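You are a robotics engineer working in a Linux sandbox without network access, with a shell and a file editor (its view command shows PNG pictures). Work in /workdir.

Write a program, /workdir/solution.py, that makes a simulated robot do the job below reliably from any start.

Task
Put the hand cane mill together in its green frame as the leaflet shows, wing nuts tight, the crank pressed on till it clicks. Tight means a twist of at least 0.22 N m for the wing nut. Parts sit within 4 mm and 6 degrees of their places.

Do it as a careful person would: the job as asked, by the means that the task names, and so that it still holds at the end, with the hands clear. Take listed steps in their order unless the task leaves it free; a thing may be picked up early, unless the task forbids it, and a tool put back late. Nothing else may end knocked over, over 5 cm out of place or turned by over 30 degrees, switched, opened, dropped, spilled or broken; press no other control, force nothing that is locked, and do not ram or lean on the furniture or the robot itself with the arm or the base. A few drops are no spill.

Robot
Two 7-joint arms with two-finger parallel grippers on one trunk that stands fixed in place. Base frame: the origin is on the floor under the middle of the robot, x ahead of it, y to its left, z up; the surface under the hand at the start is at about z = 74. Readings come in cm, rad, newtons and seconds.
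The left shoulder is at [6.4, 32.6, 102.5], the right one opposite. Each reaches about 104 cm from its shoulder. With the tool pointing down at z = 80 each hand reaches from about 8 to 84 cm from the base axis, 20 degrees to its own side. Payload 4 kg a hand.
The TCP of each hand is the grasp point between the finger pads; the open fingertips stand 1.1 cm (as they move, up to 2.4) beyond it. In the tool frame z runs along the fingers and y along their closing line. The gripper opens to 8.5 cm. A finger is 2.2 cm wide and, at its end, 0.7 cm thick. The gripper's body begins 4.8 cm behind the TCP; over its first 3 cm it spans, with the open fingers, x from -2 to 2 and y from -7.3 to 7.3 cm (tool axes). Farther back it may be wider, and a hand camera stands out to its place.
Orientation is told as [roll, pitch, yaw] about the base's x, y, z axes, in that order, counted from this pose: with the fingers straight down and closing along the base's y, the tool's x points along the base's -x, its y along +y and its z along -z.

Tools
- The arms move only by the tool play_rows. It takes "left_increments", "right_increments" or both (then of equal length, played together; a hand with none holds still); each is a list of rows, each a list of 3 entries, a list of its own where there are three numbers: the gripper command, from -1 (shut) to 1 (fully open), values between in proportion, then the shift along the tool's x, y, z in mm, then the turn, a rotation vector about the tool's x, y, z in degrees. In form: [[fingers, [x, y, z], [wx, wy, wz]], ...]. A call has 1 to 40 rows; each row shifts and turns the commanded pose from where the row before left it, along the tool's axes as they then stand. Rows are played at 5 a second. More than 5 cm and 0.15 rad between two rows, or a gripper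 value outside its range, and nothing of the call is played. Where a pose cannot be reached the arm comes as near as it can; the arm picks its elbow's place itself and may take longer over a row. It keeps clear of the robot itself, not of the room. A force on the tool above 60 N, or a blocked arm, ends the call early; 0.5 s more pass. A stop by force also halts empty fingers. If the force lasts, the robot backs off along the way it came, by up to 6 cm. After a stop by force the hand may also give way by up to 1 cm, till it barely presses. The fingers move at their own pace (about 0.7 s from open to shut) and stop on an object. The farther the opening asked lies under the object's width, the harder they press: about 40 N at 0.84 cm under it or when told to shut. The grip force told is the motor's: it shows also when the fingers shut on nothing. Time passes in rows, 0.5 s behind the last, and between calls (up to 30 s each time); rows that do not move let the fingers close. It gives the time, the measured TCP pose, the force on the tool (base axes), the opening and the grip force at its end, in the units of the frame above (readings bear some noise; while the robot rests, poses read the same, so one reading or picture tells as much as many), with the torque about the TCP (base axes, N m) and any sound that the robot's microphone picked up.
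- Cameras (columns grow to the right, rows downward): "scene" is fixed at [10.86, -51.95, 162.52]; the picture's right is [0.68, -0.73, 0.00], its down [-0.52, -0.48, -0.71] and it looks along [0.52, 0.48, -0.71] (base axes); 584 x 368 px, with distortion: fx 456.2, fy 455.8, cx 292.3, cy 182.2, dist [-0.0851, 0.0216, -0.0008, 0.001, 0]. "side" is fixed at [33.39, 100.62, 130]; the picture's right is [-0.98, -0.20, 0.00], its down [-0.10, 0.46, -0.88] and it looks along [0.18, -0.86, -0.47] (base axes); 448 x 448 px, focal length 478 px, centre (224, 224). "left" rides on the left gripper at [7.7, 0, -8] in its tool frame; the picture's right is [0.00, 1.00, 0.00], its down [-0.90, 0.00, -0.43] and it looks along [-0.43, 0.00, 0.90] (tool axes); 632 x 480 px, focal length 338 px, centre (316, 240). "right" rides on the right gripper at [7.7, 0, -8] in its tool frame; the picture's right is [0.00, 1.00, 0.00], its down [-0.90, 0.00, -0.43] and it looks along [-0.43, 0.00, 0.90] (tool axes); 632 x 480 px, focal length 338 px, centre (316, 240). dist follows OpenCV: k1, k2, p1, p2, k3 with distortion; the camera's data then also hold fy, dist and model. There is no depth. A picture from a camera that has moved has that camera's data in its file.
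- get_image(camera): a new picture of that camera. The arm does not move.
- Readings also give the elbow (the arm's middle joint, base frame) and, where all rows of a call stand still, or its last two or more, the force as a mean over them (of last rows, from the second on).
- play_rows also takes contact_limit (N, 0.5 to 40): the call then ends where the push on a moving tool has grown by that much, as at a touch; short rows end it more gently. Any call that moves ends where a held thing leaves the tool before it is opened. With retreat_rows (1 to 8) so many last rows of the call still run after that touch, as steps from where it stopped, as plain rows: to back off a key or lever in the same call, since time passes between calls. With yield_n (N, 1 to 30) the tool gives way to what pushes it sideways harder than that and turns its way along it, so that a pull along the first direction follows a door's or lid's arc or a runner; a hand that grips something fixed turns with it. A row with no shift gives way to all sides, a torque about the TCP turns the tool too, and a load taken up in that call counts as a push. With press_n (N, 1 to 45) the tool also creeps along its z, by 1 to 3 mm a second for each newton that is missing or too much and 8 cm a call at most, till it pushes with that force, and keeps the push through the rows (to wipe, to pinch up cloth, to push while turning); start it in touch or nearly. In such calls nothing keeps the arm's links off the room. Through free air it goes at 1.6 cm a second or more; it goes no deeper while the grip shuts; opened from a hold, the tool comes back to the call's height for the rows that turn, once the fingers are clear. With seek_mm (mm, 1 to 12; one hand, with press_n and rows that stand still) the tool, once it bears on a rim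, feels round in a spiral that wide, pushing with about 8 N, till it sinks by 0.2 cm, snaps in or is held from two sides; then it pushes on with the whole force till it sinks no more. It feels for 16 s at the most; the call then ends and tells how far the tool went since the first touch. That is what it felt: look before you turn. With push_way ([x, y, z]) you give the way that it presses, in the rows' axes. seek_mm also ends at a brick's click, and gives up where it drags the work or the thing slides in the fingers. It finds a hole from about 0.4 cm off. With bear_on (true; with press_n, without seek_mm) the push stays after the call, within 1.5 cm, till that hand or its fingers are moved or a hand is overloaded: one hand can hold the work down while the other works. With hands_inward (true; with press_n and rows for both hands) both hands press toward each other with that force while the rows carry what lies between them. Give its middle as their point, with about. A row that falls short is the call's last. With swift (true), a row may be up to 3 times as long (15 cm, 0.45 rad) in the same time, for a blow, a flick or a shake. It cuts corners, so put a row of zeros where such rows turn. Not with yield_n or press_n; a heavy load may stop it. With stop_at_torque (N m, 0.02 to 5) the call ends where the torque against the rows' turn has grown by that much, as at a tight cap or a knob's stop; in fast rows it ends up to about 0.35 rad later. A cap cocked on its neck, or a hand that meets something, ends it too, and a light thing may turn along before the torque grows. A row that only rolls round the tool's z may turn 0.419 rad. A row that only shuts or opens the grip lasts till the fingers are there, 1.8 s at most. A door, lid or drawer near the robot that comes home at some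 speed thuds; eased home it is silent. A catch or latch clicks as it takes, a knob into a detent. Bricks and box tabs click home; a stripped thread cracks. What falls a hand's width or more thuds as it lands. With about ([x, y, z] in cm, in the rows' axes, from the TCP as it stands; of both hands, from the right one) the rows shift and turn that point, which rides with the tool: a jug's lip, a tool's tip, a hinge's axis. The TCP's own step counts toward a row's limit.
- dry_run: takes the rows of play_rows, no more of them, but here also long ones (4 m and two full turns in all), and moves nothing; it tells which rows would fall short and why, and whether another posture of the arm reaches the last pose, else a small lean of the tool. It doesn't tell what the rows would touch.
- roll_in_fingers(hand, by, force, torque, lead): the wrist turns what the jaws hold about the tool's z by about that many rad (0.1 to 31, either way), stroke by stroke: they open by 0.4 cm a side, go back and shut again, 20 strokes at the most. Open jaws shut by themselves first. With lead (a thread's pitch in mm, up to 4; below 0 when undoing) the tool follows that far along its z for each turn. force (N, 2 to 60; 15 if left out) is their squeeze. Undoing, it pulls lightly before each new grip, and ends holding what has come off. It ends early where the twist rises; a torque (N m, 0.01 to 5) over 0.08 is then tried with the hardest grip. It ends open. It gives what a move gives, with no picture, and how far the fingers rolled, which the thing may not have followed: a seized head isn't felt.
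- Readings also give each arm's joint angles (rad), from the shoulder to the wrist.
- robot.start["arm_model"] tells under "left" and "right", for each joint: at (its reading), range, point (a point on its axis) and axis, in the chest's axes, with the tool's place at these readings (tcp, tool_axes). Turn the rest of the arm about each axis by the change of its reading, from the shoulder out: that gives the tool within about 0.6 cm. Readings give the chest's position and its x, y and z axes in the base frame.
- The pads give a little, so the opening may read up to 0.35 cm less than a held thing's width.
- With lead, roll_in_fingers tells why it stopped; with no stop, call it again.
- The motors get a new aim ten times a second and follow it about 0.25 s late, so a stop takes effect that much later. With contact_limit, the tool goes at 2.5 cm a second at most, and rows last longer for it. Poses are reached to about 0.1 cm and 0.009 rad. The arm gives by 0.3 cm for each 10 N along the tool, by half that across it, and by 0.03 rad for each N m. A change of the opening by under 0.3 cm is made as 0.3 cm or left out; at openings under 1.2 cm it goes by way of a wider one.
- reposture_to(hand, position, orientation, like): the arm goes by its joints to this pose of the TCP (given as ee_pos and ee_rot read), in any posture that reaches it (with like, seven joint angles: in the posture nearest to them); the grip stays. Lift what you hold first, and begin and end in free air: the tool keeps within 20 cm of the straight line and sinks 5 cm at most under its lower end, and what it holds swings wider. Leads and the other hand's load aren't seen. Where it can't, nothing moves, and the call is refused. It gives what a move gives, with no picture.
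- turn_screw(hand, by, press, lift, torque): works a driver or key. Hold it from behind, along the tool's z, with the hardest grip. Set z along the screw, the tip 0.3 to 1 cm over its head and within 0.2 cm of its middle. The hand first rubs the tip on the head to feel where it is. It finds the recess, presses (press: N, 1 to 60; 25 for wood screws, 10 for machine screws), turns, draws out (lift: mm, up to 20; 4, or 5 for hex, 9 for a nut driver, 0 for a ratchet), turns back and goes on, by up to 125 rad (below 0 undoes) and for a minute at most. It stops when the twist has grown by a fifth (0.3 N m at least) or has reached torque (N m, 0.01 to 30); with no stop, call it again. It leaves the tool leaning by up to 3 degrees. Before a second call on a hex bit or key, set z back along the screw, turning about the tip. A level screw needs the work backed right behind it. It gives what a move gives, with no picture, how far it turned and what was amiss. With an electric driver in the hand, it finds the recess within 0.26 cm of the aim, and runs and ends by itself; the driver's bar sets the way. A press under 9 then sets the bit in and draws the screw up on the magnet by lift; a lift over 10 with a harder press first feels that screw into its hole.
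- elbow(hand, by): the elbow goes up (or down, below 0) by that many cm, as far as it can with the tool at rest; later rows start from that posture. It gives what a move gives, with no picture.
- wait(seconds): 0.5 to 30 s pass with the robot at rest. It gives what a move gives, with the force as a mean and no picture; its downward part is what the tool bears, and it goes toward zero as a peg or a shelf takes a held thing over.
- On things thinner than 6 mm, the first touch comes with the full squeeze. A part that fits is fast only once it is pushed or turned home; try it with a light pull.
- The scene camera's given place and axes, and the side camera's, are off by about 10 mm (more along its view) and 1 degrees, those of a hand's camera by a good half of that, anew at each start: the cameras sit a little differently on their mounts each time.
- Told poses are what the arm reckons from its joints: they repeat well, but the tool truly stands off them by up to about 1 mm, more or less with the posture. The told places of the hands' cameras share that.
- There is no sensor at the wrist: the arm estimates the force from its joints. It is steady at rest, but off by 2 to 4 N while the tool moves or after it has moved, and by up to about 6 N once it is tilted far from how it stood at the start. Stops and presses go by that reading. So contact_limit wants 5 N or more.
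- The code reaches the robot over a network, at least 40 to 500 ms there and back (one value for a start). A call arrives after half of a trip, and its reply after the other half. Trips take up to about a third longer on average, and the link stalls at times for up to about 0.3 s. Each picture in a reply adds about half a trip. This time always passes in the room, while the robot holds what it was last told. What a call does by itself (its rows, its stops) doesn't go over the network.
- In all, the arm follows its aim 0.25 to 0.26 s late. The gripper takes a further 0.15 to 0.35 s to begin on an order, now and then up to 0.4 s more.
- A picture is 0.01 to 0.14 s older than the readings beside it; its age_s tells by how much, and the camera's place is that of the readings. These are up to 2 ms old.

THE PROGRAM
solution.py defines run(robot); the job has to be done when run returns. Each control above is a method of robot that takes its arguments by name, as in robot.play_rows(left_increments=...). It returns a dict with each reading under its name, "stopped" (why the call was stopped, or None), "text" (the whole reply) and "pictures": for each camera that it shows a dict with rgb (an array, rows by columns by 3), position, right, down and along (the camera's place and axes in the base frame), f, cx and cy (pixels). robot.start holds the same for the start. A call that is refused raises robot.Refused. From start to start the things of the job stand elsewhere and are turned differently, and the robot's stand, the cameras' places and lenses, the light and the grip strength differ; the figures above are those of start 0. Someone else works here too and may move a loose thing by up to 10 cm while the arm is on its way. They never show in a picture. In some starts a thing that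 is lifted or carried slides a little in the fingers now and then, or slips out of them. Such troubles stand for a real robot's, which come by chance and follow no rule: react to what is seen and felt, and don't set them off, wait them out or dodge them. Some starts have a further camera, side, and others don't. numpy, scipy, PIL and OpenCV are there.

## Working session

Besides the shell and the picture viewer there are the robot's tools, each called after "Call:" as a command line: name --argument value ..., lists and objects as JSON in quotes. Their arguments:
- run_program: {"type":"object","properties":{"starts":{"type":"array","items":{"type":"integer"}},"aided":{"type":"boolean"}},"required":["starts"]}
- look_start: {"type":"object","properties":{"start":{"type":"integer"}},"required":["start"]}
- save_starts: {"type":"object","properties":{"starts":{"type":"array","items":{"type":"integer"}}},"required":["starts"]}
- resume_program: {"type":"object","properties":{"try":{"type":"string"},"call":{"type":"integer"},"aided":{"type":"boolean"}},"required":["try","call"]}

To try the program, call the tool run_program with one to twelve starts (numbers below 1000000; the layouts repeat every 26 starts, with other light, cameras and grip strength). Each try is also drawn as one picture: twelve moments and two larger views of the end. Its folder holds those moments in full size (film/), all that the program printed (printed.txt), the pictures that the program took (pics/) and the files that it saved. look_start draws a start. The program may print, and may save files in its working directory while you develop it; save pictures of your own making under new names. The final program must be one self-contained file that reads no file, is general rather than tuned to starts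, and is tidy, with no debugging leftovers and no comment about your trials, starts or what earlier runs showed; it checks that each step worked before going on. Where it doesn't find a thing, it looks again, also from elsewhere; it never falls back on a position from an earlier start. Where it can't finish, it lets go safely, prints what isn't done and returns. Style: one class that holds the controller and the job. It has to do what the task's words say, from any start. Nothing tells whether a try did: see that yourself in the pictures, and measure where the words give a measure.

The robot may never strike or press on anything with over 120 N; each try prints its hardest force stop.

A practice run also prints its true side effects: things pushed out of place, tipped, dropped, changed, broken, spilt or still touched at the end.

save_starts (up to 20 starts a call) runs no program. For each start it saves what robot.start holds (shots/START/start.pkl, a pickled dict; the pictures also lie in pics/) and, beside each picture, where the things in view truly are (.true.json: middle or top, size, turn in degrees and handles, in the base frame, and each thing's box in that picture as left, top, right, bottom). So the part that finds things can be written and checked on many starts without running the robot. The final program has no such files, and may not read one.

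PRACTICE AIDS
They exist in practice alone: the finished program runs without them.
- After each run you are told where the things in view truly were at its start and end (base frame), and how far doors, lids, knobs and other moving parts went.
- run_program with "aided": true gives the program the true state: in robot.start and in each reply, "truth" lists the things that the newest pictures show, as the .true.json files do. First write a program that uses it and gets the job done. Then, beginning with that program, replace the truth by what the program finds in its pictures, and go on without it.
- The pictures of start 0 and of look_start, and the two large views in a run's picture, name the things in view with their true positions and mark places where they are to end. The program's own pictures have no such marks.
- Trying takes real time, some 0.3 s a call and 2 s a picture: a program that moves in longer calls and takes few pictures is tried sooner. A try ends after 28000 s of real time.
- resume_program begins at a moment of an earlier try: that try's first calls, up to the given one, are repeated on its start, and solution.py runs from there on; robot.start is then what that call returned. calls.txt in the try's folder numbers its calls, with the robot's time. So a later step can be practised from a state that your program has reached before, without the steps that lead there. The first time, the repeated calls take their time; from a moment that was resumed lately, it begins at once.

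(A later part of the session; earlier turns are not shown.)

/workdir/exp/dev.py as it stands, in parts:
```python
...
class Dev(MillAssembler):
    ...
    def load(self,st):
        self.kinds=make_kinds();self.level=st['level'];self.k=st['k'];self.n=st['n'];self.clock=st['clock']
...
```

```bash
cd /workdir && cat src/k_skills.py src/l_job.py src/z_run.py
```

```text
    # ------------------------------------------------------------ handling

    def take(self, thing, leg):
        """Grips a thing, looking at it on the way; tells whether it lay as planned."""
        arm, grasp, planned = leg.arm, leg.grasp, thing.pose
        opening = grasp.width + (RELEASE if leg.start.seat else SLACK)
        for back in (9, 4):
            T = thing.pose @ grasp.tool @ shift(z=-back)
            if back == 9:
                self.travel(arm, drawn_in(arm, T))
            elif not self.feel(arm, T):
                raise RuntimeError(f"something is in the way to the {thing.kind.name}")
            arm.opening = max(opening, 1.3)
            thing.seen = self.check_place(thing, self.look(arm))
            if not thing.seen or unlike(planned, thing.pose) > 1.2:
                return False
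        T = thing.pose @ grasp.tool
        if not self.feel(arm, T @ shift(z=-3.5), T @ shift(z=-0.6)) or (
                not self.feel(arm, T, pace=0.2) and apart(arm.at, T)[0] > 0.3):
            self.glide(arm, T @ shift(z=-4))
            raise RuntimeError(f"the fingers struck the {thing.kind.name}")
        if place(T, hand_model(grasp.width).fingers.corners)[:, 2].min() < self.level + 0.35:
            self.feel(arm, moved(T, -0.7 * Z), force=5, pace=0.12)
            T = moved(T, ((arm.at - T)[2, 3] + 0.12) * Z)
            self.glide(arm, T)
        self.set_fingers(arm, 0)
        if not max(grasp.width - 0.5, EMPTY) < arm.width < grasp.width + 0.3:
            self.let_go(arm, opening)
            raise RuntimeError(f"the fingers missed the {thing.kind.name}")
        thing.source, arm.held = None if leg.start.seat else thing.pose, thing
        arm.grip = Record(tool=inv(thing.pose) @ T, width=grasp.width, planned=grasp, doubt=0.06)
        return True

    def lift(self, arm, stop):
        """Takes the held thing up from where it lay."""
        if not self.feel(arm, *(moved(arm.at, (T - stop.pose)[:3, 3]) for T in stop.path[-2::-1]), force=25):
            self.let_go(arm, arm.grip.width + RELEASE)
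            raise RuntimeError("the part doesn't come up")
        self.check_grip(arm, self.look(arm))

    def nudge(self, thing):
        """Draws a thing that no grip can take to a better place, with the sides of the fingers."""
        found = self.plan_nudge(thing)
        if not found:
            raise RuntimeError(f"no grip takes the {thing.kind.name} to its place")
        arm = found.arm
        self.travel(arm, found.stroke[0])
        self.set_fingers(arm, NUDGE_OPENING)
        if self.feel(arm, found.stroke[1]):
            self.feel(arm, found.stroke[2], force=12)
            thing.pose = moved(thing.pose, (arm.at - found.stroke[1])[:3, 3])
        self.glide(arm, moved(arm.at, -0.5 * unit(found.by)), moved(arm.at, 6 * Z - unit(found.by)))
        thing.seen = False

    def let_go(self, arm, opening):
        arm.held = None
        self.set_fingers(arm, max(opening, 1.3))
        self.glide(arm, arm.at @ shift(z=-4))

    def put_down(self, arm, stop):
        self.travel(arm, stop.path[0] @ arm.grip.tool)
        self.check_grip(arm, self.look(arm))
        T = stop.pose @ arm.grip.tool
        if not self.feel(arm, moved(T, 0.5 * Z)):
            self.glide(arm, moved(T, LIFT[0]))
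            raise RuntimeError(f"something lies under the {arm.held.kind.name}")
        self.feel(arm, moved(T, -0.05 * Z), force=5, pace=0.15)
        arm.held.pose = stop.rest
        self.let_go(arm, arm.grip.width + SLACK)

    def set_aside(self, arm):
        """Puts down what the hand holds without knowing how it holds it."""
        thing = arm.held
        spot = min(self.free_spots(thing), key=lambda spot: np.linalg.norm(spot - (52, -28 * arm.side, self.level)))
        T = pose(spot + (2 * thing.kind.model.radius + 4) * Z, leaning(0, azimuth(arm.at[:3, 0]), 0)[:3, :3])
        self.travel(arm, T)
        self.feel(arm, pose(spot + 2 * Z, T[:3, :3]), force=6)
        self.let_go(arm, FULL_OPEN)
        thing.seen = False

    def sight(self, arm, stop):
        """Measures the held part and the frame in one picture; returns the stop's path as it is seen from here."""
        view = self.look(arm)
        self.check_grip(arm, view)
        drift = self.drift(view, stop.path[-2][:3, 3])
        return [drift @ T for T in stop.path]

    def line_up(self, arm, stop):
        """Brings the held part exactly before its seat; returns the rest of its way, for the tool."""
        for tries in range(3):
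            path = self.sight(arm, stop)
            miss = unlike(arm.held.pose, path[-2])
            if miss < 0.08 or tries == 2:
                return [T @ arm.grip.tool for T in path[-2:]]
            self.glide(arm, between(arm.at, path[-2] @ arm.grip.tool, 0.6 if tries or miss < 0.15 else 1))

    def insert(self, arm, stop):
        """Brings the held part to its seat, gently."""
        name = arm.held.kind.name
        self.travel(arm, stop.path[0] @ arm.grip.tool)
        path = self.sight(arm, stop)
        if self.crowding(arm.held, stop, arm, arm.grip.planned) == np.inf:
            raise RuntimeError(f"the {name} has slid in the fingers")
        arm.way_out = [path[0] @ arm.grip.tool]
        for T in path[1:-1]:
            if not self.feel(arm, T @ arm.grip.tool, force=8):
                raise RuntimeError(f"the {name} touched something on its way in")
            arm.way_out.insert(0, arm.at)
        for _ in range(4):
            before, home = self.line_up(arm, stop)
            way = unit((home - before)[:3, 3])
            self.feel(arm, before, moved(home, 0.1 * way), force=8, pace=0.3)
            seat = self.sight(arm, stop)[-1]
            if unlike(arm.held.pose, seat) < 0.35:
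                return
            self.glide(arm, moved(arm.at, (before - arm.at)[:3, 3] @ way * way))
        raise RuntimeError(f"the {name} doesn't go in")

    def press_on(self, arm, stop):
        """Presses the crank onto its spigot till it clicks."""
        way = unit((stop.path[-1] - stop.path[-2])[:3, 3])
        for force in (30, 36, 44):
            if not self.clicked:
                self.play(arm, [arm.at] * 10, press_n=force, push_way=(way @ arm.at[:3, :3]).tolist())
        self.play(arm, [arm.at] * 10, press_n=2, push_way=(way @ arm.at[:3, :3]).tolist())
        if not self.clicked and self.feel(arm, moved(arm.at, -0.8 * way), force=6, pace=0.08):
            raise RuntimeError("the crank doesn't click")

    def roll(self, arm, degrees, sink=0.0, **options):
        """Turns the hand about its own axis, clockwise from above; tells whether nothing stopped it."""
        count = int(abs(degrees) / 12.1) + 1
        return self.play(arm, [arm.at @ turn(Z, degrees * k / count) @ shift(z=sink * k / count) for k in range(1, count + 1)], **options)

    def tighten(self, arm):
        """Turns a nut on in small steps; tells whether it got tight."""
        twists = [0]
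        for _ in range(9):
            self.roll(arm, 4)
            twists.append(arm.torque[2] - arm.idle_twist)
            if np.mean(twists[-2:]) > TIGHT or arm.width > 0.55 and twists[-1] > 0.6 * TIGHT:
                return True
        return False

    def screw_down(self, arm, stop):
        """Turns a nut down its stud by half turns, holding its wings by their faces, till it is tight."""
        nut, grip, arm.held = arm.held, arm.grip.planned.tool, None
        self.roll(arm, np.clip(100 - arm.wound, 20, 240), press_n=4)
        for stroke in range(36):
            if arm.wound > 40:
                wings = arm.at @ inv(grip)
                self.set_fingers(arm, NUT_OPENING)
                if stroke % 4 == 0:
                    arm.idle_twist = arm.torque[2]
                    self.glide(arm, self.measure_nut(arm, nut, wings, stop.rest) @ grip)
                self.roll(arm, -180)
                self.set_fingers(arm, 0)
            if arm.width > 0.8 or arm.width < 0.1:
                raise RuntimeError("the fingers missed the wings of the nut")
            angle = min(180, 100 - arm.wound)
            if not self.roll(arm, angle, PITCH * angle / 360, stop_at_torque=0.35) and self.tighten(arm):
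                break
        else:
            raise RuntimeError("the wing nut doesn't get tight")
        wings = arm.at @ inv(grip)
        self.set_fingers(arm, NUT_OPENING)
        self.measure_nut(arm, nut, wings, stop.rest)
        stop.rest = pose(stop.rest[:3, 3], nut.pose[:3, :3])

    def measure_nut(self, arm, nut, near, seat):
        """Measures how high a nut stands on its stud; returns its pose as it is seen from here."""
        view = self.look(arm)
        drift = self.drift(view, seat[:3, 3])
        stud = pose((*place(drift, seat[:3, 3])[:2], near[2, 3])) @ turn(Z, azimuth(near[:3, 0]))
        match = max((self.refit(nut, moved(stud, up * Z), [view], stud, [0.03, 0.03, 0.2, 0.003, 0.003, 0.05], (8, 5, 3))
                     for up in (0, 0.2, -0.2)), key=lambda match: match.support)
        if match.support < 0.3:
            raise RuntimeError("the wing nut isn't seen on its stud")
        nut.pose = inv(drift) @ match.pose
        return pose((*stud[:2, 3], match.pose[2, 3]), stud[:3, :3])

    def sits(self, arm, thing, seat):
        """Looks whether a part that was let go lies in its seat; the crank may have swung about its spigot."""
        swings = thing.kind.name == "crank"
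        if swings:
            self.call("wait", seconds=4)
        view = self.look(arm)
        middle = place(seat, thing.kind.model.middle)
        drift = self.drift(view, middle)
        if swings:
            seat = inv(drift) @ max((self.refit(thing, drift @ seat @ turn(Y, angle), [view], drift @ seat,
                                                (0.01, 0.01, 0.01, 0.001, 0.2, 0.001), (14, 7, 4))
                                     for angle in range(0, 360, 15)), key=lambda match: match.matched * match.support).pose
        match = self.confirm(thing, drift @ seat, view, pose(middle), 0.05, [0.4] * 3 + [0.06] * 3,
                             [drift @ moved(seat, up * Z) for up in (0.5, 1, 1.7, 2.5)])
        thing.pose, thing.seen = inv(drift) @ match.pose, match.support > 0.3
        return thing.seen and unlike(thing.pose, seat) < 0.4

    # ------------------------------------------------------------ the job

    def advance(self, thing, step):
        """Takes a part one leg further; tells whether it is in its place now."""
        if not thing.seen:
            self.find_again(thing)
            if step.name not in ("wing nut", "crank") and min(unlike(thing.pose, seat) for seat in thing.seats) < 0.4:
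                return True
        leg = self.plan(thing, step)
        if not leg:
            if self.holder():
                self.set_aside(self.holder())
            else:
                self.find_again(thing)
                if not self.plan(thing, step):
                    self.nudge(thing)
            return False
        arm = leg.arm
        if arm.held is not thing:
            if not self.take(thing, leg):
                return False
            if not (leg.start.seat and step.name == "wing nut"):
                self.lift(arm, leg.start)
                return False
        elif leg.stop.seat:
            self.insert(arm, leg.stop)
        else:
            self.put_down(arm, leg.stop)
            return False
        if step.name == "wing nut":
            self.screw_down(arm, leg.stop)
        if step.name == "crank":
            self.press_on(arm, leg.stop)
        arm.way_out = []
        self.let_go(arm, max(arm.opening, arm.grip.width + RELEASE))
        if not self.sits(arm, thing, leg.stop.rest):
            raise RuntimeError(f"the {thing.kind.name} doesn't sit right")
        return True

    def holder(self):
        return next((arm for arm in self.arms if arm.held), None)

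    def recover(self, thing):
        """Gets the hands out of the frame after something went wrong, and finds out whether one still holds the part."""
        self.call("wait", seconds=1)
        for arm in self.arms:
            way_out, arm.way_out = arm.way_out, []
            if arm.held and arm.width < EMPTY:
                arm.held, thing.seen = None, False
                thing.pose = shift(*thing.pose[:2, 3], self.level) @ thing.kind.lies[0].pose
            if way_out:
                self.feel(arm, *way_out, force=20)
        if self.holder():
            try:
                self.check_grip(self.holder(), self.look(self.holder()))
            except RuntimeError:
                self.set_aside(self.holder())

    def fit(self, step):
        """Does one step of the leaflet."""
        loose = [thing for thing in self.things if thing.kind.name == step.name and not thing.fitted]
        thing = min(loose, key=lambda thing: np.linalg.norm((thing.pose - self.frame.pose @ step.seats[0][0])[:3, 3]))
        thing.seats = [self.frame.pose @ seat @ twin for seat, _ in step.seats for twin in thing.kind.twins]
        troubles, upset = 0, False
        for _ in range(40):
            try:
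                if upset:
                    upset = False
                    self.recover(thing)
                if self.advance(thing, step):
                    thing.fitted = True
                    return
            except (RuntimeError, self.robot.Refused) as trouble:
                self.report(trouble)
                troubles, upset = troubles + 1, True
                if troubles > PATIENCE:
                    break
        raise LookupError(f"the {step.name} isn't in its place")

    def report(self, trouble):
        print(f"trouble: {trouble}")

    def stand_clear(self):
        """Puts down whatever is still held and takes both hands away."""
        for arm in sorted(self.arms, key=lambda arm: arm.parked):
            try:
                if arm.held:
                    self.recover(arm.held)
                if arm.held:
                    self.set_aside(arm)
                self.park(arm)
            except (RuntimeError, self.robot.Refused) as trouble:
                self.report(trouble)

    def work(self):
        steps = make_steps()
        try:
            self.survey()
            while steps:
                self.fit(steps[0])
                steps.pop(0)
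            print("the mill is put together")
        except (LookupError, RuntimeError, self.robot.Refused) as trouble:
            print(f"{trouble}; not fitted: {', '.join(step.name for step in steps)}")
        self.stand_clear()


def run(robot):
    MillAssembler(robot).work()
```

```bash
cd /workdir && cat exp/dev.py exp/main.py lab.py dev.sh build.sh tools_m.py; ls runs | tail -30; ls tmp
```

```text
import pickle,time,base64,zlib,traceback
np.set_printoptions(precision=2,suppress=True,linewidth=190)
class Dev(MillAssembler):
    finding=False;truth=();clicked=False;n=0;clock=0;tag='';pic=0
    def log(self,*a):
        open('log.txt','a').write('%d t%.0f '%(self.n,self.clock)+' '.join(str(x) for x in a)+'\n')
    def call(self,name,**k):
        r=super().call(name,**k);self.n+=1;self.clock=r.get('clock',self.clock);self.last=r
        if name=='get_image':
            self.pic=self.n;self.truth=r.get('truth') or ()
            if isinstance(self.truth,dict): self.truth=self.truth.get('things',())
        elif name=='play_rows':
            h='left' if 'left_increments' in k else 'right'
            if r['stopped'] or len(k)>1 or abs(k[h+'_increments'][0][2][2]-4)<1e-3: self.log('  rows',len(k[h+'_increments']),{a:b for a,b in k.items() if 'incr' not in a},r[h+'_ee_pos'],'F',r[h+'_wrist_force'],'T',r[h+'_wrist_torque'][2],'w',r[h+'_gripper_width'],(r['stopped'] or '')[:110])
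            extra=[x for x in r if not x.startswith(('left_','right_','chest','clock','text','stopped','pictures','truth')) and 'joints allow' not in x]
            if extra: self.log('  extra',{x:r[x] for x in extra})
        else: self.log(' ',name,r['stopped'])
        return r
    def follow_route(self,arm,target):
        t=time.process_time();c=self.clock;ok=super().follow_route(arm,target)
        self.log(' route',arm.name,ok,target[:3,3],'err',np.round(apart(arm.at,target),2),'cpu%.1f %.0fs'%(time.process_time()-t,self.clock-c),np.array(self.last.get(arm.name+'_joint angles',0)));return ok
    def look(self,arm):
        v=super().look(arm);v.n=self.n;v.im=None;v.width=arm.width;self.view=v;return v
    def draw(self,v,thing,T):
        if v.im is None: v.im=cv2.resize(v.rgb,None,fx=1.5,fy=1.5,interpolation=cv2.INTER_CUBIC)
        C=inv(v.camera)@T;s=sight_of(v,thing.kind.model,C,self.blockers(v,thing),3);m=misses(s,place(C,s.points),0.9)[1]
        for p,w in zip(s.start,m): cv2.circle(v.im,tuple(np.round((p+.5)*1.5-.5).astype(int)),1,(0,255,255) if w>.4 else (255,0,0),-1)
        cv2.imwrite('o%04d.jpg'%v.n,v.im[...,::-1])
        return (s.length@np.minimum(1.3*m,1))/(s.length.sum()+60),s.length.sum()
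    def dump(self,v,what,thing,T):
        pickle.dump(dict(what=what,rgb=v.rgb,f=v.focal,c=v.centre+.5,tool=v.tool,camera=v.camera,widths=[a.width for a in self.arms],width=v.width,thing=([t is thing for t in self.things]+[True]).index(True),before=T,after=thing.pose,truth=self.truth,level=self.level,things=[(t.kind.name,t.pose) for t in self.things]),open('v%04d_%s.pkl'%(v.n,what),'wb'))
    def check_place(self,thing,v):
        T=thing.pose;ok=super().check_place(thing,v);d=untwist(inv(T)@thing.pose);self.dump(v,'place',thing,T)
        self.log(' place',thing.kind.name,ok,'q%.2f L%.0f'%self.draw(v,thing,thing.pose),place(thing.pose,thing.kind.model.middle),'d',d[:3],np.degrees(d[3:]));return ok
    def best_match(self,thing,views,*a,**k):
        m=super().best_match(thing,views,*a,**k)
        if self.finding:
            self.dump(views[-1],'find',thing,m.pose);self.log(' find',thing.kind.name,len(views),'q%.2f'%m.support,place(m.pose,thing.kind.model.middle),m.pose[2,:3],self.true(thing))
            if m.support: self.draw(views[-1],thing,m.pose)
        elif not hasattr(thing,'seen'): self.log(' survey',thing.kind.name,'q%.2f'%m.support,place(m.pose,thing.kind.model.middle))
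        return m
    def true(self,thing):
        w=thing.kind.name.split()
        return [(t['centre'],t['yaw'],t['tilt']) for t in self.truth if all(x in t['name'] for x in w)]
    def find_again(self,thing):
        self.finding=True;self.log('FIND',thing.kind.name)
        try: super().find_again(thing)
        finally: self.finding=False
    def plan_nudge(self,thing):
        t=time.process_time();f=super().plan_nudge(thing);self.log('NUDGE',f and (f.arm.name,f.by,f.stroke[1][:3,2:].T),'cpu%.1f'%(time.process_time()-t));return f
    def set_aside(self,arm):
        self.log('ASIDE');super().set_aside(arm)
    def check_grip(self,arm,v):
        G=arm.grip.tool;th=arm.held;T=th.pose
        try: super().check_grip(arm,v)
        finally:
            d=untwist(shift(z=-1.5)@inv(arm.grip.tool)@G@shift(z=1.5));self.dump(v,'grip',th,T)
            self.log(' grip',th.kind.name,'q%.2f L%.0f'%self.draw(v,th,th.pose),'d',d[:3],np.degrees(d[3:]),'w',arm.width)
    def drift(self,v,near):
        D=self.D=super().drift(v,near);self.log(' drift q%.2f L%.0f'%self.draw(v,self.frame,D@self.frame.pose),place(D,near)-near,np.degrees(untwist(D)[3:]));return D
    def sight(self,arm,stop):
        p=super().sight(arm,stop);d=arm.held.pose@inv(p[-1])
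        self.log(' off seat',arm.held.pose[:3,3]-p[-1][:3,3],np.degrees(untwist(d)[3:]));return p
    def sits(self,arm,thing,seat):
        ok=super().sits(arm,thing,seat);self.dump(self.view,'sits',thing,seat);self.log('SITS',thing.kind.name,ok,'q%.2f L%.0f'%self.draw(self.view,thing,self.D@thing.pose),thing.pose[:3,3]-seat[:3,3],np.degrees(untwist(thing.pose@inv(seat))[3:]));return ok
    def measure_nut(self,arm,nut,near,seat):
        T=super().measure_nut(arm,nut,near,seat);self.dump(self.view,'nut',nut,near);self.log(' nut','q%.2f L%.0f'%self.draw(self.view,nut,self.D@nut.pose),nut.pose[:3,3]-seat[:3,3],'vs hand',T[:3,3]-near[:3,3]);return T
    def tighten(self,arm):
        ok=super().tighten(arm);self.log(' tighten',ok,arm.torque[2],arm.idle_twist,arm.width);return ok
    def plan(self,thing,step):
        t=time.process_time();leg=super().plan(thing,step)
        if not leg: self.log('PLAN none',thing.kind.name);return leg
        def de(T):
            z=T[:3,2];return 'lean%.0f@%.0f cam%.0f'%(np.degrees(np.arccos(-z[2].clip(-1,1))),np.degrees(np.arctan2(z[1],z[0])),np.degrees(np.arctan2(T[1,0],T[0,0])))
        self.log('PLAN',thing.kind.name,leg.arm.name,'held' if leg.arm.held else '','w%.1f cost%.1f legs%d'%(leg.grasp.width,leg.cost,leg.legs),de(thing.pose@leg.grasp.tool),'->',de(leg.stop.pose@leg.grasp.tool),leg.stop.pose[:3,3],'cpu%.1f'%(time.process_time()-t));return leg
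    def calibrate(self,arm,views):
        super().calibrate(arm,views);x=untwist(inv(MOUNT)@arm.mount);self.log('CAL',arm.name,x[:3],np.degrees(x[3:]),self.frame.pose[:3,3],np.degrees(untwist(self.frame.pose)[5]).round(2))
    def survey(self):
        super().survey()
        self.log('SURVEY',[(t.kind.name,place(t.pose,t.kind.model.middle)[:2].round(1).tolist()) for t in self.things])
    def report(self,trouble):
        self.log('TROUBLE',trouble,[l.strip()[-40:] for l in traceback.format_exc().split('\n') if 'File' in l][-4:]);print(self.n,trouble)
    def fit(self,step):
        self.k=[i for i,s in enumerate(make_steps()) if s.name==step.name and np.allclose(s.seats[0][0],step.seats[0][0])][0];super().fit(step)
    def advance(self,thing,step):
        self.save();return super().advance(thing,step)
    def save(self):
        st=dict(k=self.k,level=self.level,clock=self.clock,n=self.n,things=[dict(vars(t),kind=t.kind.name) for t in self.things],arms=[dict(vars(a),held=[t is a.held for t in self.things].index(True) if a.held else None) for a in self.arms])
        pickle.dump(st,open('s%04d.pkl'%self.n,'wb'));self.log('STATE step',self.k)
    def load(self,st):
        self.kinds=make_kinds();self.level=st['level'];self.k=st['k'];self.n=st['n'];self.clock=st['clock']
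        self.things=[Record(**dict(dict(seen=True,seats=[]),**dict(t,kind=self.kinds[t['kind']]))) for t in st['things']];self.frame=self.things[0]
        self.arms=[Record(**dict(dict(dict(way_out=[]),**a),held=None if a['held'] is None else self.things[a['held']])) for a in st['arms']]
class Counting:
    def __init__(s,robot): s.r=robot;s.start=robot.start;s.Refused=robot.Refused
    def __getattr__(s,n): return getattr(s.r,n)
    def dry_run(s,**k):
        r=s.r.dry_run(**k);s.m.n+=1
        if 'short' in r['text']: s.m.log('  dry',r['text'][:200])
        return r
def start_dev(robot):
    c=Counting(robot)
    if STATE: m=Dev.__new__(Dev);m.robot=c;m.load(pickle.loads(zlib.decompress(base64.b64decode(STATE))));m.last={}
    else: m=Dev(c);m.k=0;m.last={}
    c.m=m
    return m
def run(robot):
    m=start_dev(robot)
    try:
        if not STATE: m.survey()
        else: m.call('wait',seconds=0.5)
        for step in make_steps()[m.k:STOP]: m.fit(step)
        m.k=STOP;m.save();print('DONE')
    except Exception as e:
        m.log(traceback.format_exc());print(repr(e)[:200])
    m.stand_clear()
    if robot.start.get('truth'): m.log(m.call('get_image',camera='scene').get('truth'))
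    print('k',m.k,'n',m.n)
import pickle,sys,glob,time
exec(compile(''.join(open(f).read() for f in sorted(glob.glob('/workdir/src/[a-y]_*.py'))),'src','exec'))
from tools_m import montage
np.set_printoptions(precision=3,suppress=True,linewidth=170)
def overlay(view,model,T,blockers=(),k=1,im=None,col=None):
    s=sight_of(view,model,T,blockers,3)
    if im is None: im=cv2.resize(view.rgb,None,fx=k,fy=k,interpolation=cv2.INTER_CUBIC)
    m=misses(s,place(T,s.points),0.9)[1]
    for p,w in zip(s.start,m): cv2.circle(im,tuple(np.round((p+.5)*k-.5).astype(int)),1 if k>1 else 0,col or ((0,255,255) if w>.4 else (255,0,0)),-1)
    return im
def campose(p): return pose(p['position'],Rotation.from_matrix(np.array([p['right'],p['down'],p['along']]).T).as_matrix())
_K=None
def load_dump(f):
    global _K
    _K=_K or make_kinds();d=pickle.load(open(f,'rb'))
    m=MillAssembler.__new__(MillAssembler);m.kinds=_K;m.level=74.
    m.things=[Record(kind=_K[n],pose=T) for n,T in d['things']];m.frame=m.things[0]
    w=d.get('width',min(d['widths']))
    v=make_view(d['rgb'],d['f'],d['c'],tool=d['tool'],camera=d['camera'],fingers=hand_model(round(max(w,0),1)).fingers)
    return m,v,m.things[d['thing']],d
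def load_state(f):
    global _K
    _K=_K or make_kinds();st=pickle.load(open(f,'rb'))
    m=MillAssembler.__new__(MillAssembler);m.kinds=_K;m.level=st['level'];m.k=st['k']
    m.things=[Record(**dict(dict(seen=True,seats=[]),**dict(t,kind=_K[t['kind']]))) for t in st['things']];m.frame=m.things[0]
    m.arms=[Record(**dict(a,held=None if a['held'] is None else m.things[a['held']])) for a in st['arms']]
    return m
def de(T):
    z=T[:3,2];return 'lean%.0f@%.0f cam%.0f'%(np.degrees(np.arccos(-z[2].clip(-1,1))),np.degrees(np.arctan2(z[1],z[0])),np.degrees(np.arctan2(T[1,0],T[0,0])))
#!/bin/bash
# dev.sh STOP [state.pkl] [main file]
cd /workdir
python - "$@" <<'P'
import sys,zlib,base64
st=repr(base64.b64encode(zlib.compress(open(sys.argv[2],'rb').read())).decode()) if len(sys.argv)>2 and sys.argv[2]!='-' else 'None'
open('tmp/state.py','w').write('STOP=%s\nSTATE=%s\n'%(sys.argv[1],st))
P
./build.sh exp/dev.py tmp/state.py ${3:-exp/main.py}
#!/bin/bash
# build.sh            -> final solution; build.sh exp/x.py -> sources + experiment (own run())
cd /workdir
if [ -z "$1" ]; then cat src/[a-z]_*.py > solution.py; else cat src/[a-y]_*.py "$@" > solution.py; fi
python -m py_compile solution.py && wc -l solution.py
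import pickle,numpy as np,cv2,json,glob
def start(s): return pickle.load(open(f'/workdir/shots/{s}/start.pkl','rb'))
def truth(s):
    th={}
    for f in glob.glob(f'/workdir/shots/{s}/pics/*.true.json'):
        for t in json.load(open(f))['things']:
            th[(t['name'],tuple(t['centre']))]=t
    return list(th.values())
def montage(ims,cols,path,scale=1):
    h=max(i.shape[0] for i in ims);w=max(i.shape[1] for i in ims)
    rows=(len(ims)+cols-1)//cols
    M=np.zeros((rows*h,cols*w,3),np.uint8)
    for k,i in enumerate(ims):
        if i.ndim==2: i=np.dstack([i]*3)
        M[k//cols*h:k//cols*h+i.shape[0],k%cols*w:k%cols*w+i.shape[1]]=i
    if scale!=1: M=cv2.resize(M,None,fx=scale,fy=scale,interpolation=cv2.INTER_AREA if scale<1 else cv2.INTER_CUBIC)
    cv2.imwrite(path,M[...,::-1])
010_start0
011_start0
011_start2
011_start4
012_start0
012_start2
012_start4
013_start0
013_start2
013_start4
014_start0
014_start2
014_start4
015_start0
016_start0
017_start0
018_start0
019_start0
020_start0
021_start0
022_start0
023_start0
024_start0
025_start0
026_start17
026_start23
026_start3
026_start5
026_start7
026_start8
T5.pkl
V.pkl
a.png
b.png
cal.py
cal2.py
det.py
frame.pkl
g1.py
he1.npy
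n1.py
p1.py
p2.py
p3.py
p4.py
p5.py
parts.pkl
parts2.pkl
state.py
t.py
top.py
```

```bash
cd /workdir && grep -n "tall block" runs/026_start5/log.txt | head -40 | cut -c1-200; awk '$1>=125 && $1<=150' runs/026_start5/log.txt | cut -c1-220
```

```text
30:43 t76  survey tall block q0.76 [ 49.3  -10.25  76.27]
31:43 t76  survey tall block q0.72 [ 54.77 -37.09  76.29]
36:43 t76 SURVEY [('frame', [62.8, 0.7]), ('leaflet', [95.4, -9.1]), ('long roller', [43.7, 23.5]), ('short roller', [50.7, 28.0]), ('roller rest', [47.2, 25.6]), ('juice pan', [76.4, 14.7]), ('pulp s
137:120 t227 PLAN tall block right  w2.1 cost4.2 legs1 lean30@139 cam139 -> lean30@0 cam-0 [63.99  5.68 82.46] cpu1.6
140:125 t241  place tall block True q0.67 L726 [ 49.3  -10.3   76.27] d [-0.03  0.03  0.  ] [ 0.01 -0.01 -0.03]
142:127 t245  place tall block True q0.78 L891 [ 49.29 -10.28  76.38] d [ 0.03 -0.01  0.11] [-0.03 -0.13 -0.18]
146:132 t251  grip tall block q0.77 L998 d [ 0.05 -0.02  0.06] [ 0.   -0.2  -0.01] w 2.07
148:132 t251 PLAN tall block right held w2.1 cost3.8 legs1 lean30@139 cam139 -> lean30@0 cam-0 [63.99  5.68 82.46] cpu0.2
150:135 t259  grip tall block q0.63 L998 d [-0. -0. -0.] [ 0.   -0.01 -0.  ] w 2.07
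154:137 t261  grip tall block q0.61 L998 d [-0. -0. -0.] [-0.   -0.01 -0.  ] w 2.07
158:139 t268  grip tall block q0.69 L839 d [ 0.21  0.01 -0.17] [ 0.04 10.34  0.17] w 2.07
161:141 t270  grip tall block q0.65 L1106 d [ 0. -0.  0.] [ 0. -0.  0.] w 2.07
164:143 t271  grip tall block q0.68 L1122 d [ 0. -0.  0.] [0. 0. 0.] w 2.07
167:145 t272  grip tall block q0.67 L1122 d [-0.  0. -0.] [-0. -0.  0.] w 2.07
171:147 t274  grip tall block q0.65 L1121 d [ 0. -0.  0.] [ 0.   -0.01  0.  ] w 2.07
174:149 t276  grip tall block q0.64 L1121 d [ 0. -0.  0.] [ 0. -0.  0.] w 2.07
177:151 t277  grip tall block q0.67 L1121 d [-0.  0. -0.] [-0. -0.  0.] w 2.07
181:153 t279  grip tall block q0.64 L1121 d [ 0. -0.  0.] [ 0. -0.  0.] w 2.07
184:155 t280  grip tall block q0.64 L1121 d [-0. -0. -0.] [ 0. -0.  0.] w 2.07
188:157 t282  grip tall block q0.62 L1121 d [ 0. -0.  0.] [ 0. -0.  0.] w 2.07
191:158 t283 TROUBLE the tall block doesn't go in ['File "solution.py", line 1459, in fit', 'ile "solution.py", line 1582, in advance', 'ile "solution.py", line 1415, in advance', 'File "solution.py",
194:161 t287  grip tall block q0.63 L1121 d [0. 0. 0.] [-0. -0.  0.] w 2.07
196:161 t287 PLAN tall block right held w2.1 cost3.8 legs1 lean40@0 cam-0 -> lean30@0 cam-0 [63.99  5.68 82.46] cpu0.3
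198:164 t289  grip tall block q0.62 L1121 d [0. 0. 0.] [-0. -0.  0.] w 2.07
202:166 t290  grip tall block q0.59 L1125 d [0. 0. 0.] [-0.01  0.    0.  ] w 2.07
205:168 t292  grip tall block q0.59 L1125 d [0. 0. 0.] [-0.  0.  0.] w 2.07
209:170 t294  grip tall block q0.62 L1125 d [ 0.  0. -0.] [-0.  0.  0.] w 2.07
212:172 t295  grip tall block q0.63 L1125 d [0. 0. 0.] [-0.01  0.    0.  ] w 2.07
216:174 t297  grip tall block q0.57 L1125 d [0. 0. 0.] [-0. -0.  0.] w 2.07
219:176 t298  grip tall block q0.60 L1125 d [0. 0. 0.] [-0.  0.  0.] w 2.07
223:178 t300  grip tall block q0.61 L1130 d [ 0.  0. -0.] [-0.01  0.    0.  ] w 2.07
226:180 t301  grip tall block q0.60 L1130 d [0. 0. 0.] [-0.  0.  0.] w 2.07
230:182 t303  grip tall block q0.60 L1130 d [ 0.  0. -0.] [-0.  0.  0.] w 2.07
233:183 t304 TROUBLE the tall block doesn't go in ['File "solution.py", line 1459, in fit', 'ile "solution.py", line 1582, in advance', 'ile "solution.py", line 1415, in advance', 'File "solution.py",
236:186 t308  grip tall block q0.57 L1130 d [ 0. -0.  0.] [ 0. -0.  0.] w 2.07
238:186 t308 PLAN tall block right held w2.1 cost3.8 legs1 lean30@-0 cam-0 -> lean30@0 cam-0 [63.99  5.68 82.46] cpu0.3
240:189 t309  grip tall block q0.58 L1130 d [-0. -0. -0.] [ 0. -0.  0.] w 2.07
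244:191 t311  grip tall block q0.59 L1130 d [ 0.  0. -0.] [-0. -0.  0.] w 2.07
247:193 t312  grip tall block q0.61 L1130 d [ 0.  0. -0.] [-0.  0.  0.] w 2.07
251:195 t314  grip tall block q0.61 L1130 d [ 0. -0. -0.] [-0. -0.  0.] w 2.07
125 t241  place tall block True q0.67 L726 [ 49.3  -10.3   76.27] d [-0.03  0.03  0.  ] [ 0.01 -0.01 -0.03]
126 t245   rows 11 {'contact_limit': 7} [51.45, -12.16, 83.1] F [0.1, -1.1, 1.0] T 0.13 w 3.29 
127 t245  place tall block True q0.78 L891 [ 49.29 -10.28  76.38] d [ 0.03 -0.01  0.11] [-0.03 -0.13 -0.18]
128 t247   rows 7 {'contact_limit': 7} [50.09, -11.1, 80.21] F [0.1, -1.3, 0.3] T 0.19 w 3.29 
129 t248   rows 3 {'contact_limit': 7} [50.04, -10.87, 79.81] F [0.7, -1.3, 0.6] T 0.04 w 3.29 
131 t251   rows 5 {'contact_limit': 25} [50.08, -10.9, 81.78] F [0.3, -1.9, -2.5] T -0.03 w 2.07 
132 t251  grip tall block q0.77 L998 d [ 0.05 -0.02  0.06] [ 0.   -0.2  -0.01] w 2.07
132 t251 STATE step 3
132 t251 PLAN tall block right held w2.1 cost3.8 legs1 lean30@139 cam139 -> lean30@0 cam-0 [63.99  5.68 82.46] cpu0.2
134 t259  route right True [63.01  5.64 98.65] err [0.19 0.56] cpu0.1 8s [ 0.61  0.7  -0.28  1.2   0.68  0.96 -1.09]
135 t259  grip tall block q0.63 L998 d [-0. -0. -0.] [ 0.   -0.01 -0.  ] w 2.07
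135 t259  drift q0.81 L2063 [ 0.05 -0.01 -0.03] [ 0.01  0.02 -0.01]
135 t259  off seat [-0.17  0.03 10.57] [ 0.14 -0.33  0.42]
136 t261   rows 5 {'contact_limit': 8} [63.07, 5.62, 96.44] F [1.7, -0.9, -1.7] T 0.19 w 2.07 
137 t261  grip tall block q0.61 L998 d [-0. -0. -0.] [-0.   -0.01 -0.  ] w 2.07
137 t261  drift q0.81 L2380 [ 0.05 -0.02 -0.  ] [-0.    0.02  0.  ]
137 t261  off seat [ 0.01 -0.06  8.27] [-0.3   0.11 -0.1 ]
138 t268   rows 30 {'contact_limit': 8} [63.03, 5.65, 88.32] F [5.4, -3.2, 1.7] T 0.34 w 2.07 
139 t268  grip tall block q0.69 L839 d [ 0.21  0.01 -0.17] [ 0.04 10.34  0.17] w 2.07
139 t268  drift q0.88 L2887 [ 0.04 -0.02  0.  ] [0.03 0.07 0.01]
139 t268  off seat [0.88 0.06 0.52] [  0.45 -10.51  -0.26]
141 t270  grip tall block q0.65 L1106 d [ 0. -0.  0.] [ 0. -0.  0.] w 2.07
141 t270  drift q0.83 L2275 [ 0.07 -0.   -0.01] [ 0.04  0.03 -0.03]
141 t270  off seat [0.85 0.06 8.41] [  0.48 -10.19  -0.27]
143 t271  grip tall block q0.68 L1122 d [ 0. -0.  0.] [0. 0. 0.] w 2.07
143 t271  drift q0.84 L2966 [ 0.06 -0.02 -0.02] [ 0.03  0.1  -0.04]
143 t271  off seat [-0.03  0.01  8.24] [ 0.2   0.05 -0.19]
145 t272  grip tall block q0.67 L1122 d [-0.  0. -0.] [-0. -0.  0.] w 2.07
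145 t272  drift q0.83 L2917 [ 0.07  0.   -0.02] [ 0.04  0.09 -0.04]
145 t272  off seat [ 0.07 -0.09  8.35] [-0.18 -0.43 -0.15]
146 t274   rows 30 {'contact_limit': 8} [63.19, 5.72, 96.23] F [2.6, -2.1, -2.3] T 0.11 w 2.07 stopped in row 5 (right hand): the force on the tool changed by as much as was asked; the commanded pose now l
147 t274  grip tall block q0.65 L1121 d [ 0. -0.  0.] [ 0.   -0.01  0.  ] w 2.07
147 t274  drift q0.84 L2972 [ 0.07  0.   -0.01] [ 0.04  0.1  -0.03]
147 t274  off seat [0.02 0.05 8.18] [-0.27  0.34  0.31]
149 t276  grip tall block q0.64 L1121 d [ 0. -0.  0.] [ 0. -0.  0.] w 2.07
149 t276  drift q0.84 L2941 [ 0.05 -0.01 -0.02] [ 0.03  0.08 -0.05]
149 t276  off seat [-0.04  0.09  8.35] [-0.25  0.33  0.31]
```

```bash
cd /workdir && awk '$1>=490 && $1<=560' runs/026_start7/log.txt | cut -c1-240
```

```text
490 t1004   rows 15 {'stop_at_torque': 0.35} [62.02, 4.29, 95.5] F [-1.6, -1.9, 0.9] T -0.03 w 0.32 
494 t1016   rows 15 {'stop_at_torque': 0.35} [62.02, 4.29, 95.5] F [-1.0, -2.8, 0.3] T 0.06 w 0.32 
498 t1028   rows 15 {'stop_at_torque': 0.35} [62.05, 4.29, 95.46] F [-2.2, -1.0, 0.4] T 0.05 w 0.32 
500 t1030  drift q0.79 L1883 [-0.03  0.01 -0.  ] [-0.04 -0.22 -0.03]
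500 t1030  nut q0.67 L426 [-0.02  0.01  0.37] vs hand [ 0.08  0.11 -0.03]
504 t1040   rows 15 {'stop_at_torque': 0.35} [61.94, 4.18, 95.42] F [-3.4, -6.4, 1.0] T 0.01 w 0.32 
508 t1052   rows 15 {'stop_at_torque': 0.35} [61.97, 4.2, 95.42] F [-3.4, -3.6, 1.5] T 0.02 w 0.32 
512 t1064   rows 15 {'stop_at_torque': 0.35} [61.95, 4.18, 95.45] F [-2.2, -5.2, 3.2] T -0.08 w 0.32 
516 t1076   rows 15 {'stop_at_torque': 0.35} [61.94, 4.13, 95.44] F [-2.1, -4.3, 0.4] T 0.07 w 0.32 
518 t1078  drift q0.78 L1850 [-0.02  0.03 -0.02] [-0.02 -0.22 -0.04]
518 t1078  nut q0.64 L395 [-0.02  0.01  0.19] vs hand [ 0.21  0.28 -0.2 ]
522 t1090   rows 15 {'stop_at_torque': 0.35} [61.78, 3.87, 95.19] F [-5.2, -10.5, 1.4] T -0.14 w 0.32 
526 t1101   rows 15 {'stop_at_torque': 0.35} [61.82, 3.93, 95.18] F [-5.9, -11.3, 1.8] T 0.11 w 0.32 
530 t1113   rows 15 {'stop_at_torque': 0.35} [61.81, 3.89, 95.18] F [-5.8, -9.1, -0.1] T 0.03 w 0.32 
534 t1125   rows 15 {'stop_at_torque': 0.35} [62.56, 4.96, 95.67] F [0.2, 1.7, 1.4] T -0.16 w 0.0 stopped in row 14 (left hand): the held thing left the tool; the commanded pose is now the measured one
535 t1126   rows 1 {} [62.58, 4.98, 95.67] F [-0.3, 1.5, 0.5] T -0.09 w 0.0 
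536 t1127   rows 1 {} [62.56, 4.95, 95.69] F [-0.4, -0.2, -0.1] T -0.03 w 0.0 
537 t1128   rows 1 {} [62.56, 4.94, 95.69] F [0.3, 1.1, 0.3] T -0.05 w 0.0 
538 t1129   rows 1 {} [62.59, 4.98, 95.64] F [0.5, 0.5, 0.1] T 0.02 w 0.0 
539 t1130   rows 1 {} [62.56, 4.98, 95.63] F [0.2, 1.5, -0.1] T -0.04 w 0.0 
540 t1131   rows 1 {} [62.54, 4.95, 95.63] F [0.9, 0.0, 0.6] T -0.04 w 0.0 
541 t1132   rows 1 {} [62.6, 5.02, 95.62] F [0.8, 0.2, 1.2] T -0.11 w 0.0 
542 t1133   rows 1 {} [62.53, 4.92, 95.68] F [0.9, -1.2, 0.5] T -0.16 w 0.0 
543 t1134   rows 1 {} [62.56, 4.92, 95.58] F [-0.8, -0.5, 2.0] T -0.17 w 0.0 
543 t1134  tighten False -0.17 0.06 0.0
545 t1136  drift q0.76 L2201 [-0.02  0.    0.06] [-0.09 -0.23  0.05]
545 t1136 TROUBLE the wing nut isn't seen on its stud ['ile "solution.py", line 1420, in advance', ' "solution.py", line 1346, in screw_down', '"solution.py", line 1563, in measure_nut', '"solution.py", line 1369, in measure_nut']
546 t1138   wait None
547 t1145   rows 29 {'contact_limit': 20} [62.27, 4.44, 98.25] F [0.3, 0.2, 0.0] T -0.24 w 4.44 
547 t1145 STATE step 11
547 t1145 PLAN wing nut left  w0.3 cost4.4 legs1 lean0@176 cam-120 -> lean0@167 cam0 [62.16  4.38 92.03] cpu0.5
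549 t1151  route left True [ 62.18   4.38 104.26] err [0.08 0.31] cpu0.0 6s [ 0.4   0.88 -0.27  0.53  0.2   1.75  1.56]
550 t1151  place wing nut False q0.26 L259 [62.14  4.39 92.47] d [0. 0. 0.] [0. 0. 0.]
550 t1151 STATE step 11
550 t1151 FIND wing nut
553 t1159  route left True [53.63  8.72 96.88] err [0.13 0.16] cpu0.0 5s [ 0.47  0.28  0.01  2.09 -0.11  0.08  0.11]
554 t1159  find wing nut 1 q0.25 [52.79 -5.8  74.66] [ 0.19  0.96 -0.19] [([65.9, 15.6, 92.3], 150.0, 0), ([62.1, 4.4, 92.3], -32.0, 0)]
556 t1164  route left True [52.13  1.71 96.52] err [0.05 0.35] cpu0.0 5s [ 0.49  0.41 -0.19  1.73  0.28  0.6   0.84]
557 t1164  find wing nut 2 q0.30 [61.15  1.45 74.66] [ 0.19  0.96 -0.19] [([65.9, 15.6, 92.3], 150.0, 0), ([62.1, 4.4, 92.3], -32.0, 0)]
559 t1168  route left True [55.7   4.72 96.88] err [0.11 0.45] cpu0.0 5s [ 0.53  0.35  0.02  1.98 -0.07  0.12  0.07]
560 t1168  find wing nut 1 q0.39 [62.17  4.35 92.28] [-0.01  0.    1.  ] [([65.9, 15.6, 92.3], 150.0, 0), ([62.1, 4.4, 92.3], -32.0, 0)]
```

```bash
cd /workdir && awk '$1>=440 && $1<=490' runs/026_start7/log.txt | cut -c1-170; python - <<'P'
import pickle,glob,numpy as np
np.set_printoptions(precision=2,suppress=True)
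for f in sorted(glob.glob('runs/026_start7/v*_nut.pkl')):
    d=pickle.load(open(f,'rb'));print(f[-13:],d['tool'][:3,3],d['tool'][:3,2],d['before'][:3,3],d['after'][:3,3],d['width'])
P
sed -n '498,504p' runs/026_start7/calls.txt | cut -c1-400
```

```text
441 t911  route left True [ 47.58 -17.66  85.59] err [0.08 0.35] cpu0.0 6s [ 0.94  1.    0.18  0.85 -0.17  1.31 -1.32]
442 t911  place wing nut True q0.65 L289 [ 46.86 -18.02  74.66] d [ 0.16 -0.06 -0.16] [-1.19 -6.15  1.22]
443 t915   rows 11 {'contact_limit': 7} [47.28, -17.77, 80.5] F [-0.8, -0.3, 0.7] T 0.03 w 4.67 
444 t915  place wing nut True q0.67 L352 [ 46.86 -18.04  74.66] d [-0.03  0.01 -0.  ] [ 0.11  0.62 -0.11]
445 t918   rows 7 {'contact_limit': 7} [47.31, -17.83, 77.15] F [1.4, -0.1, 2.1] T 0.14 w 4.67 
446 t919   rows 3 {'contact_limit': 7} [47.32, -17.87, 76.62] F [-0.3, -0.2, 2.0] T -0.04 w 4.67 
447 t922   rows 7 {'contact_limit': 5} [47.33, -17.91, 76.14] F [1.8, 1.3, 5.2] T -0.1 w 4.67 
450 t926   rows 5 {'contact_limit': 25} [47.29, -17.78, 78.05] F [1.6, 0.3, -0.3] T -0.18 w 3.4 
451 t926  grip wing nut q0.70 L467 d [0.05 0.02 0.04] [-0.01  0.03  0.03] w 3.4
451 t926 STATE step 11
451 t926 PLAN wing nut left held w3.4 cost9.5 legs2 lean1@-170 cam24 -> lean66@-102 cam-86 [44.   12.32 74.51] cpu0.5
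453 t935  route left True [44.34 13.01 78.41] err [0.17 0.13] cpu0.1 9s [-0.81  1.52 -1.08  1.79  0.15  0.71  1.72]
454 t935  grip wing nut q0.68 L467 d [0. 0. 0.] [-0.  0.  0.] w 3.4
455 t937   rows 3 {'contact_limit': 7} [44.27, 13.02, 76.97] F [-0.2, 1.7, 0.5] T 0.02 w 3.4 
456 t939   rows 5 {'contact_limit': 5} [44.41, 12.98, 76.52] F [-0.2, 1.0, 1.3] T 0.1 w 3.37 stopped in row 5 (left hand): the force on the tool changed by as much as was
458 t942 STATE step 11
458 t942 PLAN wing nut left  w0.3 cost3.8 legs1 lean0@0 cam0 -> lean0@167 cam0 [62.16  4.38 92.03] cpu0.3
460 t948  route left True [44.   12.   86.86] err [0.07 0.31] cpu0.1 6s [ 0.46  0.51 -0.06  1.81  0.04  0.83 -0.54]
461 t948  place wing nut True q0.67 L273 [44.15 12.59 75.08] d [0.15 0.59 0.  ] [ 0.01 -0.    0.48]
462 t952   rows 11 {'contact_limit': 7} [44.09, 12.66, 81.85] F [0.3, 0.9, 3.3] T 0.02 w 1.48 
463 t952  place wing nut True q0.68 L332 [44.17 12.59 75.08] d [ 0.03 -0.    0.  ] [0.01 0.01 0.02]
464 t955   rows 8 {'contact_limit': 7} [44.2, 12.61, 78.41] F [1.1, -0.6, 1.6] T 0.08 w 1.48 
465 t956   rows 3 {'contact_limit': 7} [44.17, 12.59, 77.92] F [-0.7, -1.9, 1.6] T 0.12 w 1.48 
467 t959   rows 4 {'contact_limit': 25} [44.1, 12.61, 79.89] F [0.6, 1.1, -1.0] T -0.26 w 0.32 
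468 t959  grip wing nut q0.47 L120 d [0.03 0.03 0.01] [-0.04  0.03  0.02] w 0.32
468 t959 STATE step 11
468 t959 PLAN wing nut left held w0.3 cost3.6 legs1 lean0@-155 cam1 -> lean0@167 cam0 [62.16  4.38 92.03] cpu0.4
470 t965  route left True [62.17  4.4  98.08] err [0.24 0.5 ] cpu0.1 5s [ 0.47  0.86 -0.03  0.74  0.03  1.54 -0.49]
471 t965  grip wing nut q0.53 L120 d [0. 0. 0.] [-0.  0.  0.] w 0.32
471 t965  drift q0.76 L1718 [0.03 0.   0.13] [-0.08  0.    0.03]
471 t965  off seat [-0.06 -0.21  2.08] [ 0.41 -0.4   0.1 ]
472 t967   rows 3 {'contact_limit': 8} [62.23, 4.48, 96.9] F [0.1, -0.7, 1.0] T 0.03 w 0.32 
473 t967  grip wing nut q0.45 L122 d [0. 0. 0.] [-0.  0.  0.] w 0.32
473 t967  drift q0.76 L1730 [0.05 0.01 0.1 ] [-0.03  0.16 -0.1 ]
473 t967  off seat [0.02 0.05 0.95] [ 0.07  0.09 -0.24]
475 t969  grip wing nut q0.47 L122 d [0. 0. 0.] [-0.  0.  0.] w 0.32
475 t969  drift q0.76 L1730 [0.05 0.01 0.1 ] [-0.04  0.15 -0.09]
475 t969  off seat [0.03 0.05 0.95] [ 0.08  0.09 -0.26]
477 t971  grip wing nut q0.44 L122 d [0. 0. 0.] [-0.  0. -0.] w 0.32
477 t971  drift q0.77 L1718 [0.02 0.02 0.11] [-0.03  0.15 -0.13]
477 t971  off seat [-0.01 -0.07  0.84] [-0.42  0.26  0.27]
478 t973   rows 5 {'contact_limit': 8} [62.15, 4.43, 95.85] F [1.8, 0.5, 0.9] T 0.01 w 0.32 
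479 t973  grip wing nut q0.44 L122 d [0. 0. 0.] [-0.  0. -0.] w 0.32
479 t973  drift q0.78 L1795 [0.05 0.01 0.11] [-0.05  0.11 -0.09]
479 t973  off seat [ 0.    0.   -0.14] [ 0.12 -0.23 -0.05]
480 t978   rows 11 {'press_n': 4} [62.05, 4.37, 95.8] F [-3.0, -1.4, 4.5] T -0.05 w 0.32 
482 t981  drift q0.80 L1976 [-0.01  0.01  0.05] [-0.05 -0.19 -0.02]
482 t981  nut q0.68 L427 [-0.02  0.01  0.55] vs hand [ 0.11  0.01 -0.13]
486 t992   rows 15 {'stop_at_torque': 0.35} [62.03, 4.29, 95.51] F [-2.8, -2.2, 1.2] T 0.03 w 0.32 
490 t1004   rows 15 {'stop_at_torque': 0.35} [62.02, 4.29, 95.5] F [-1.6, -1.9, 0.9] T -0.03 w 0.32 
v0335_nut.pkl [65.89 15.46 95.77] [-0.  0. -1.] [65.81 15.5  91.91] [65.93 15.59 91.8 ] 4.4
v0353_nut.pkl [65.91 15.53 95.47] [-0. -0. -1.] [65.87 15.54 91.6 ] [65.92 15.58 91.66] 4.4
v0371_nut.pkl [65.88 15.5  95.43] [-0. -0. -1.] [65.84 15.49 91.58] [65.92 15.59 91.41] 4.4
v0394_nut.pkl [66.25 15.57 95.29] [ 0. -0. -1.] [66.4  15.68 91.48] [65.95 15.57 91.24] 4.4
v0482_nut.pkl [62.12  4.34 95.85] [-0.  0. -1.] [62.04  4.38 91.97] [62.14  4.39 91.78] 4.4
v0500_nut.pkl [62.05  4.26 95.5 ] [-0. -0. -1.] [62.04  4.28 91.63] [62.14  4.39 91.6 ] 4.4
v0518_nut.pkl [61.99  4.12 95.47] [-0. -0. -1.] [61.94  4.12 91.61] [62.14  4.39 91.42] 4.4
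v0574_nut.pkl [62.14  4.45 95.05] [ 0.  0. -1.] [62.09  4.48 91.2 ] [62.15  4.38 91.18] 4.4
498 1027.5 s play_rows
499 1029.5 s play_rows
500 1029.8 s get_image
501 1031.2 s play_rows
502 1035.0 s play_rows
503 1036.7 s play_rows
504 1040.5 s play_rows
```

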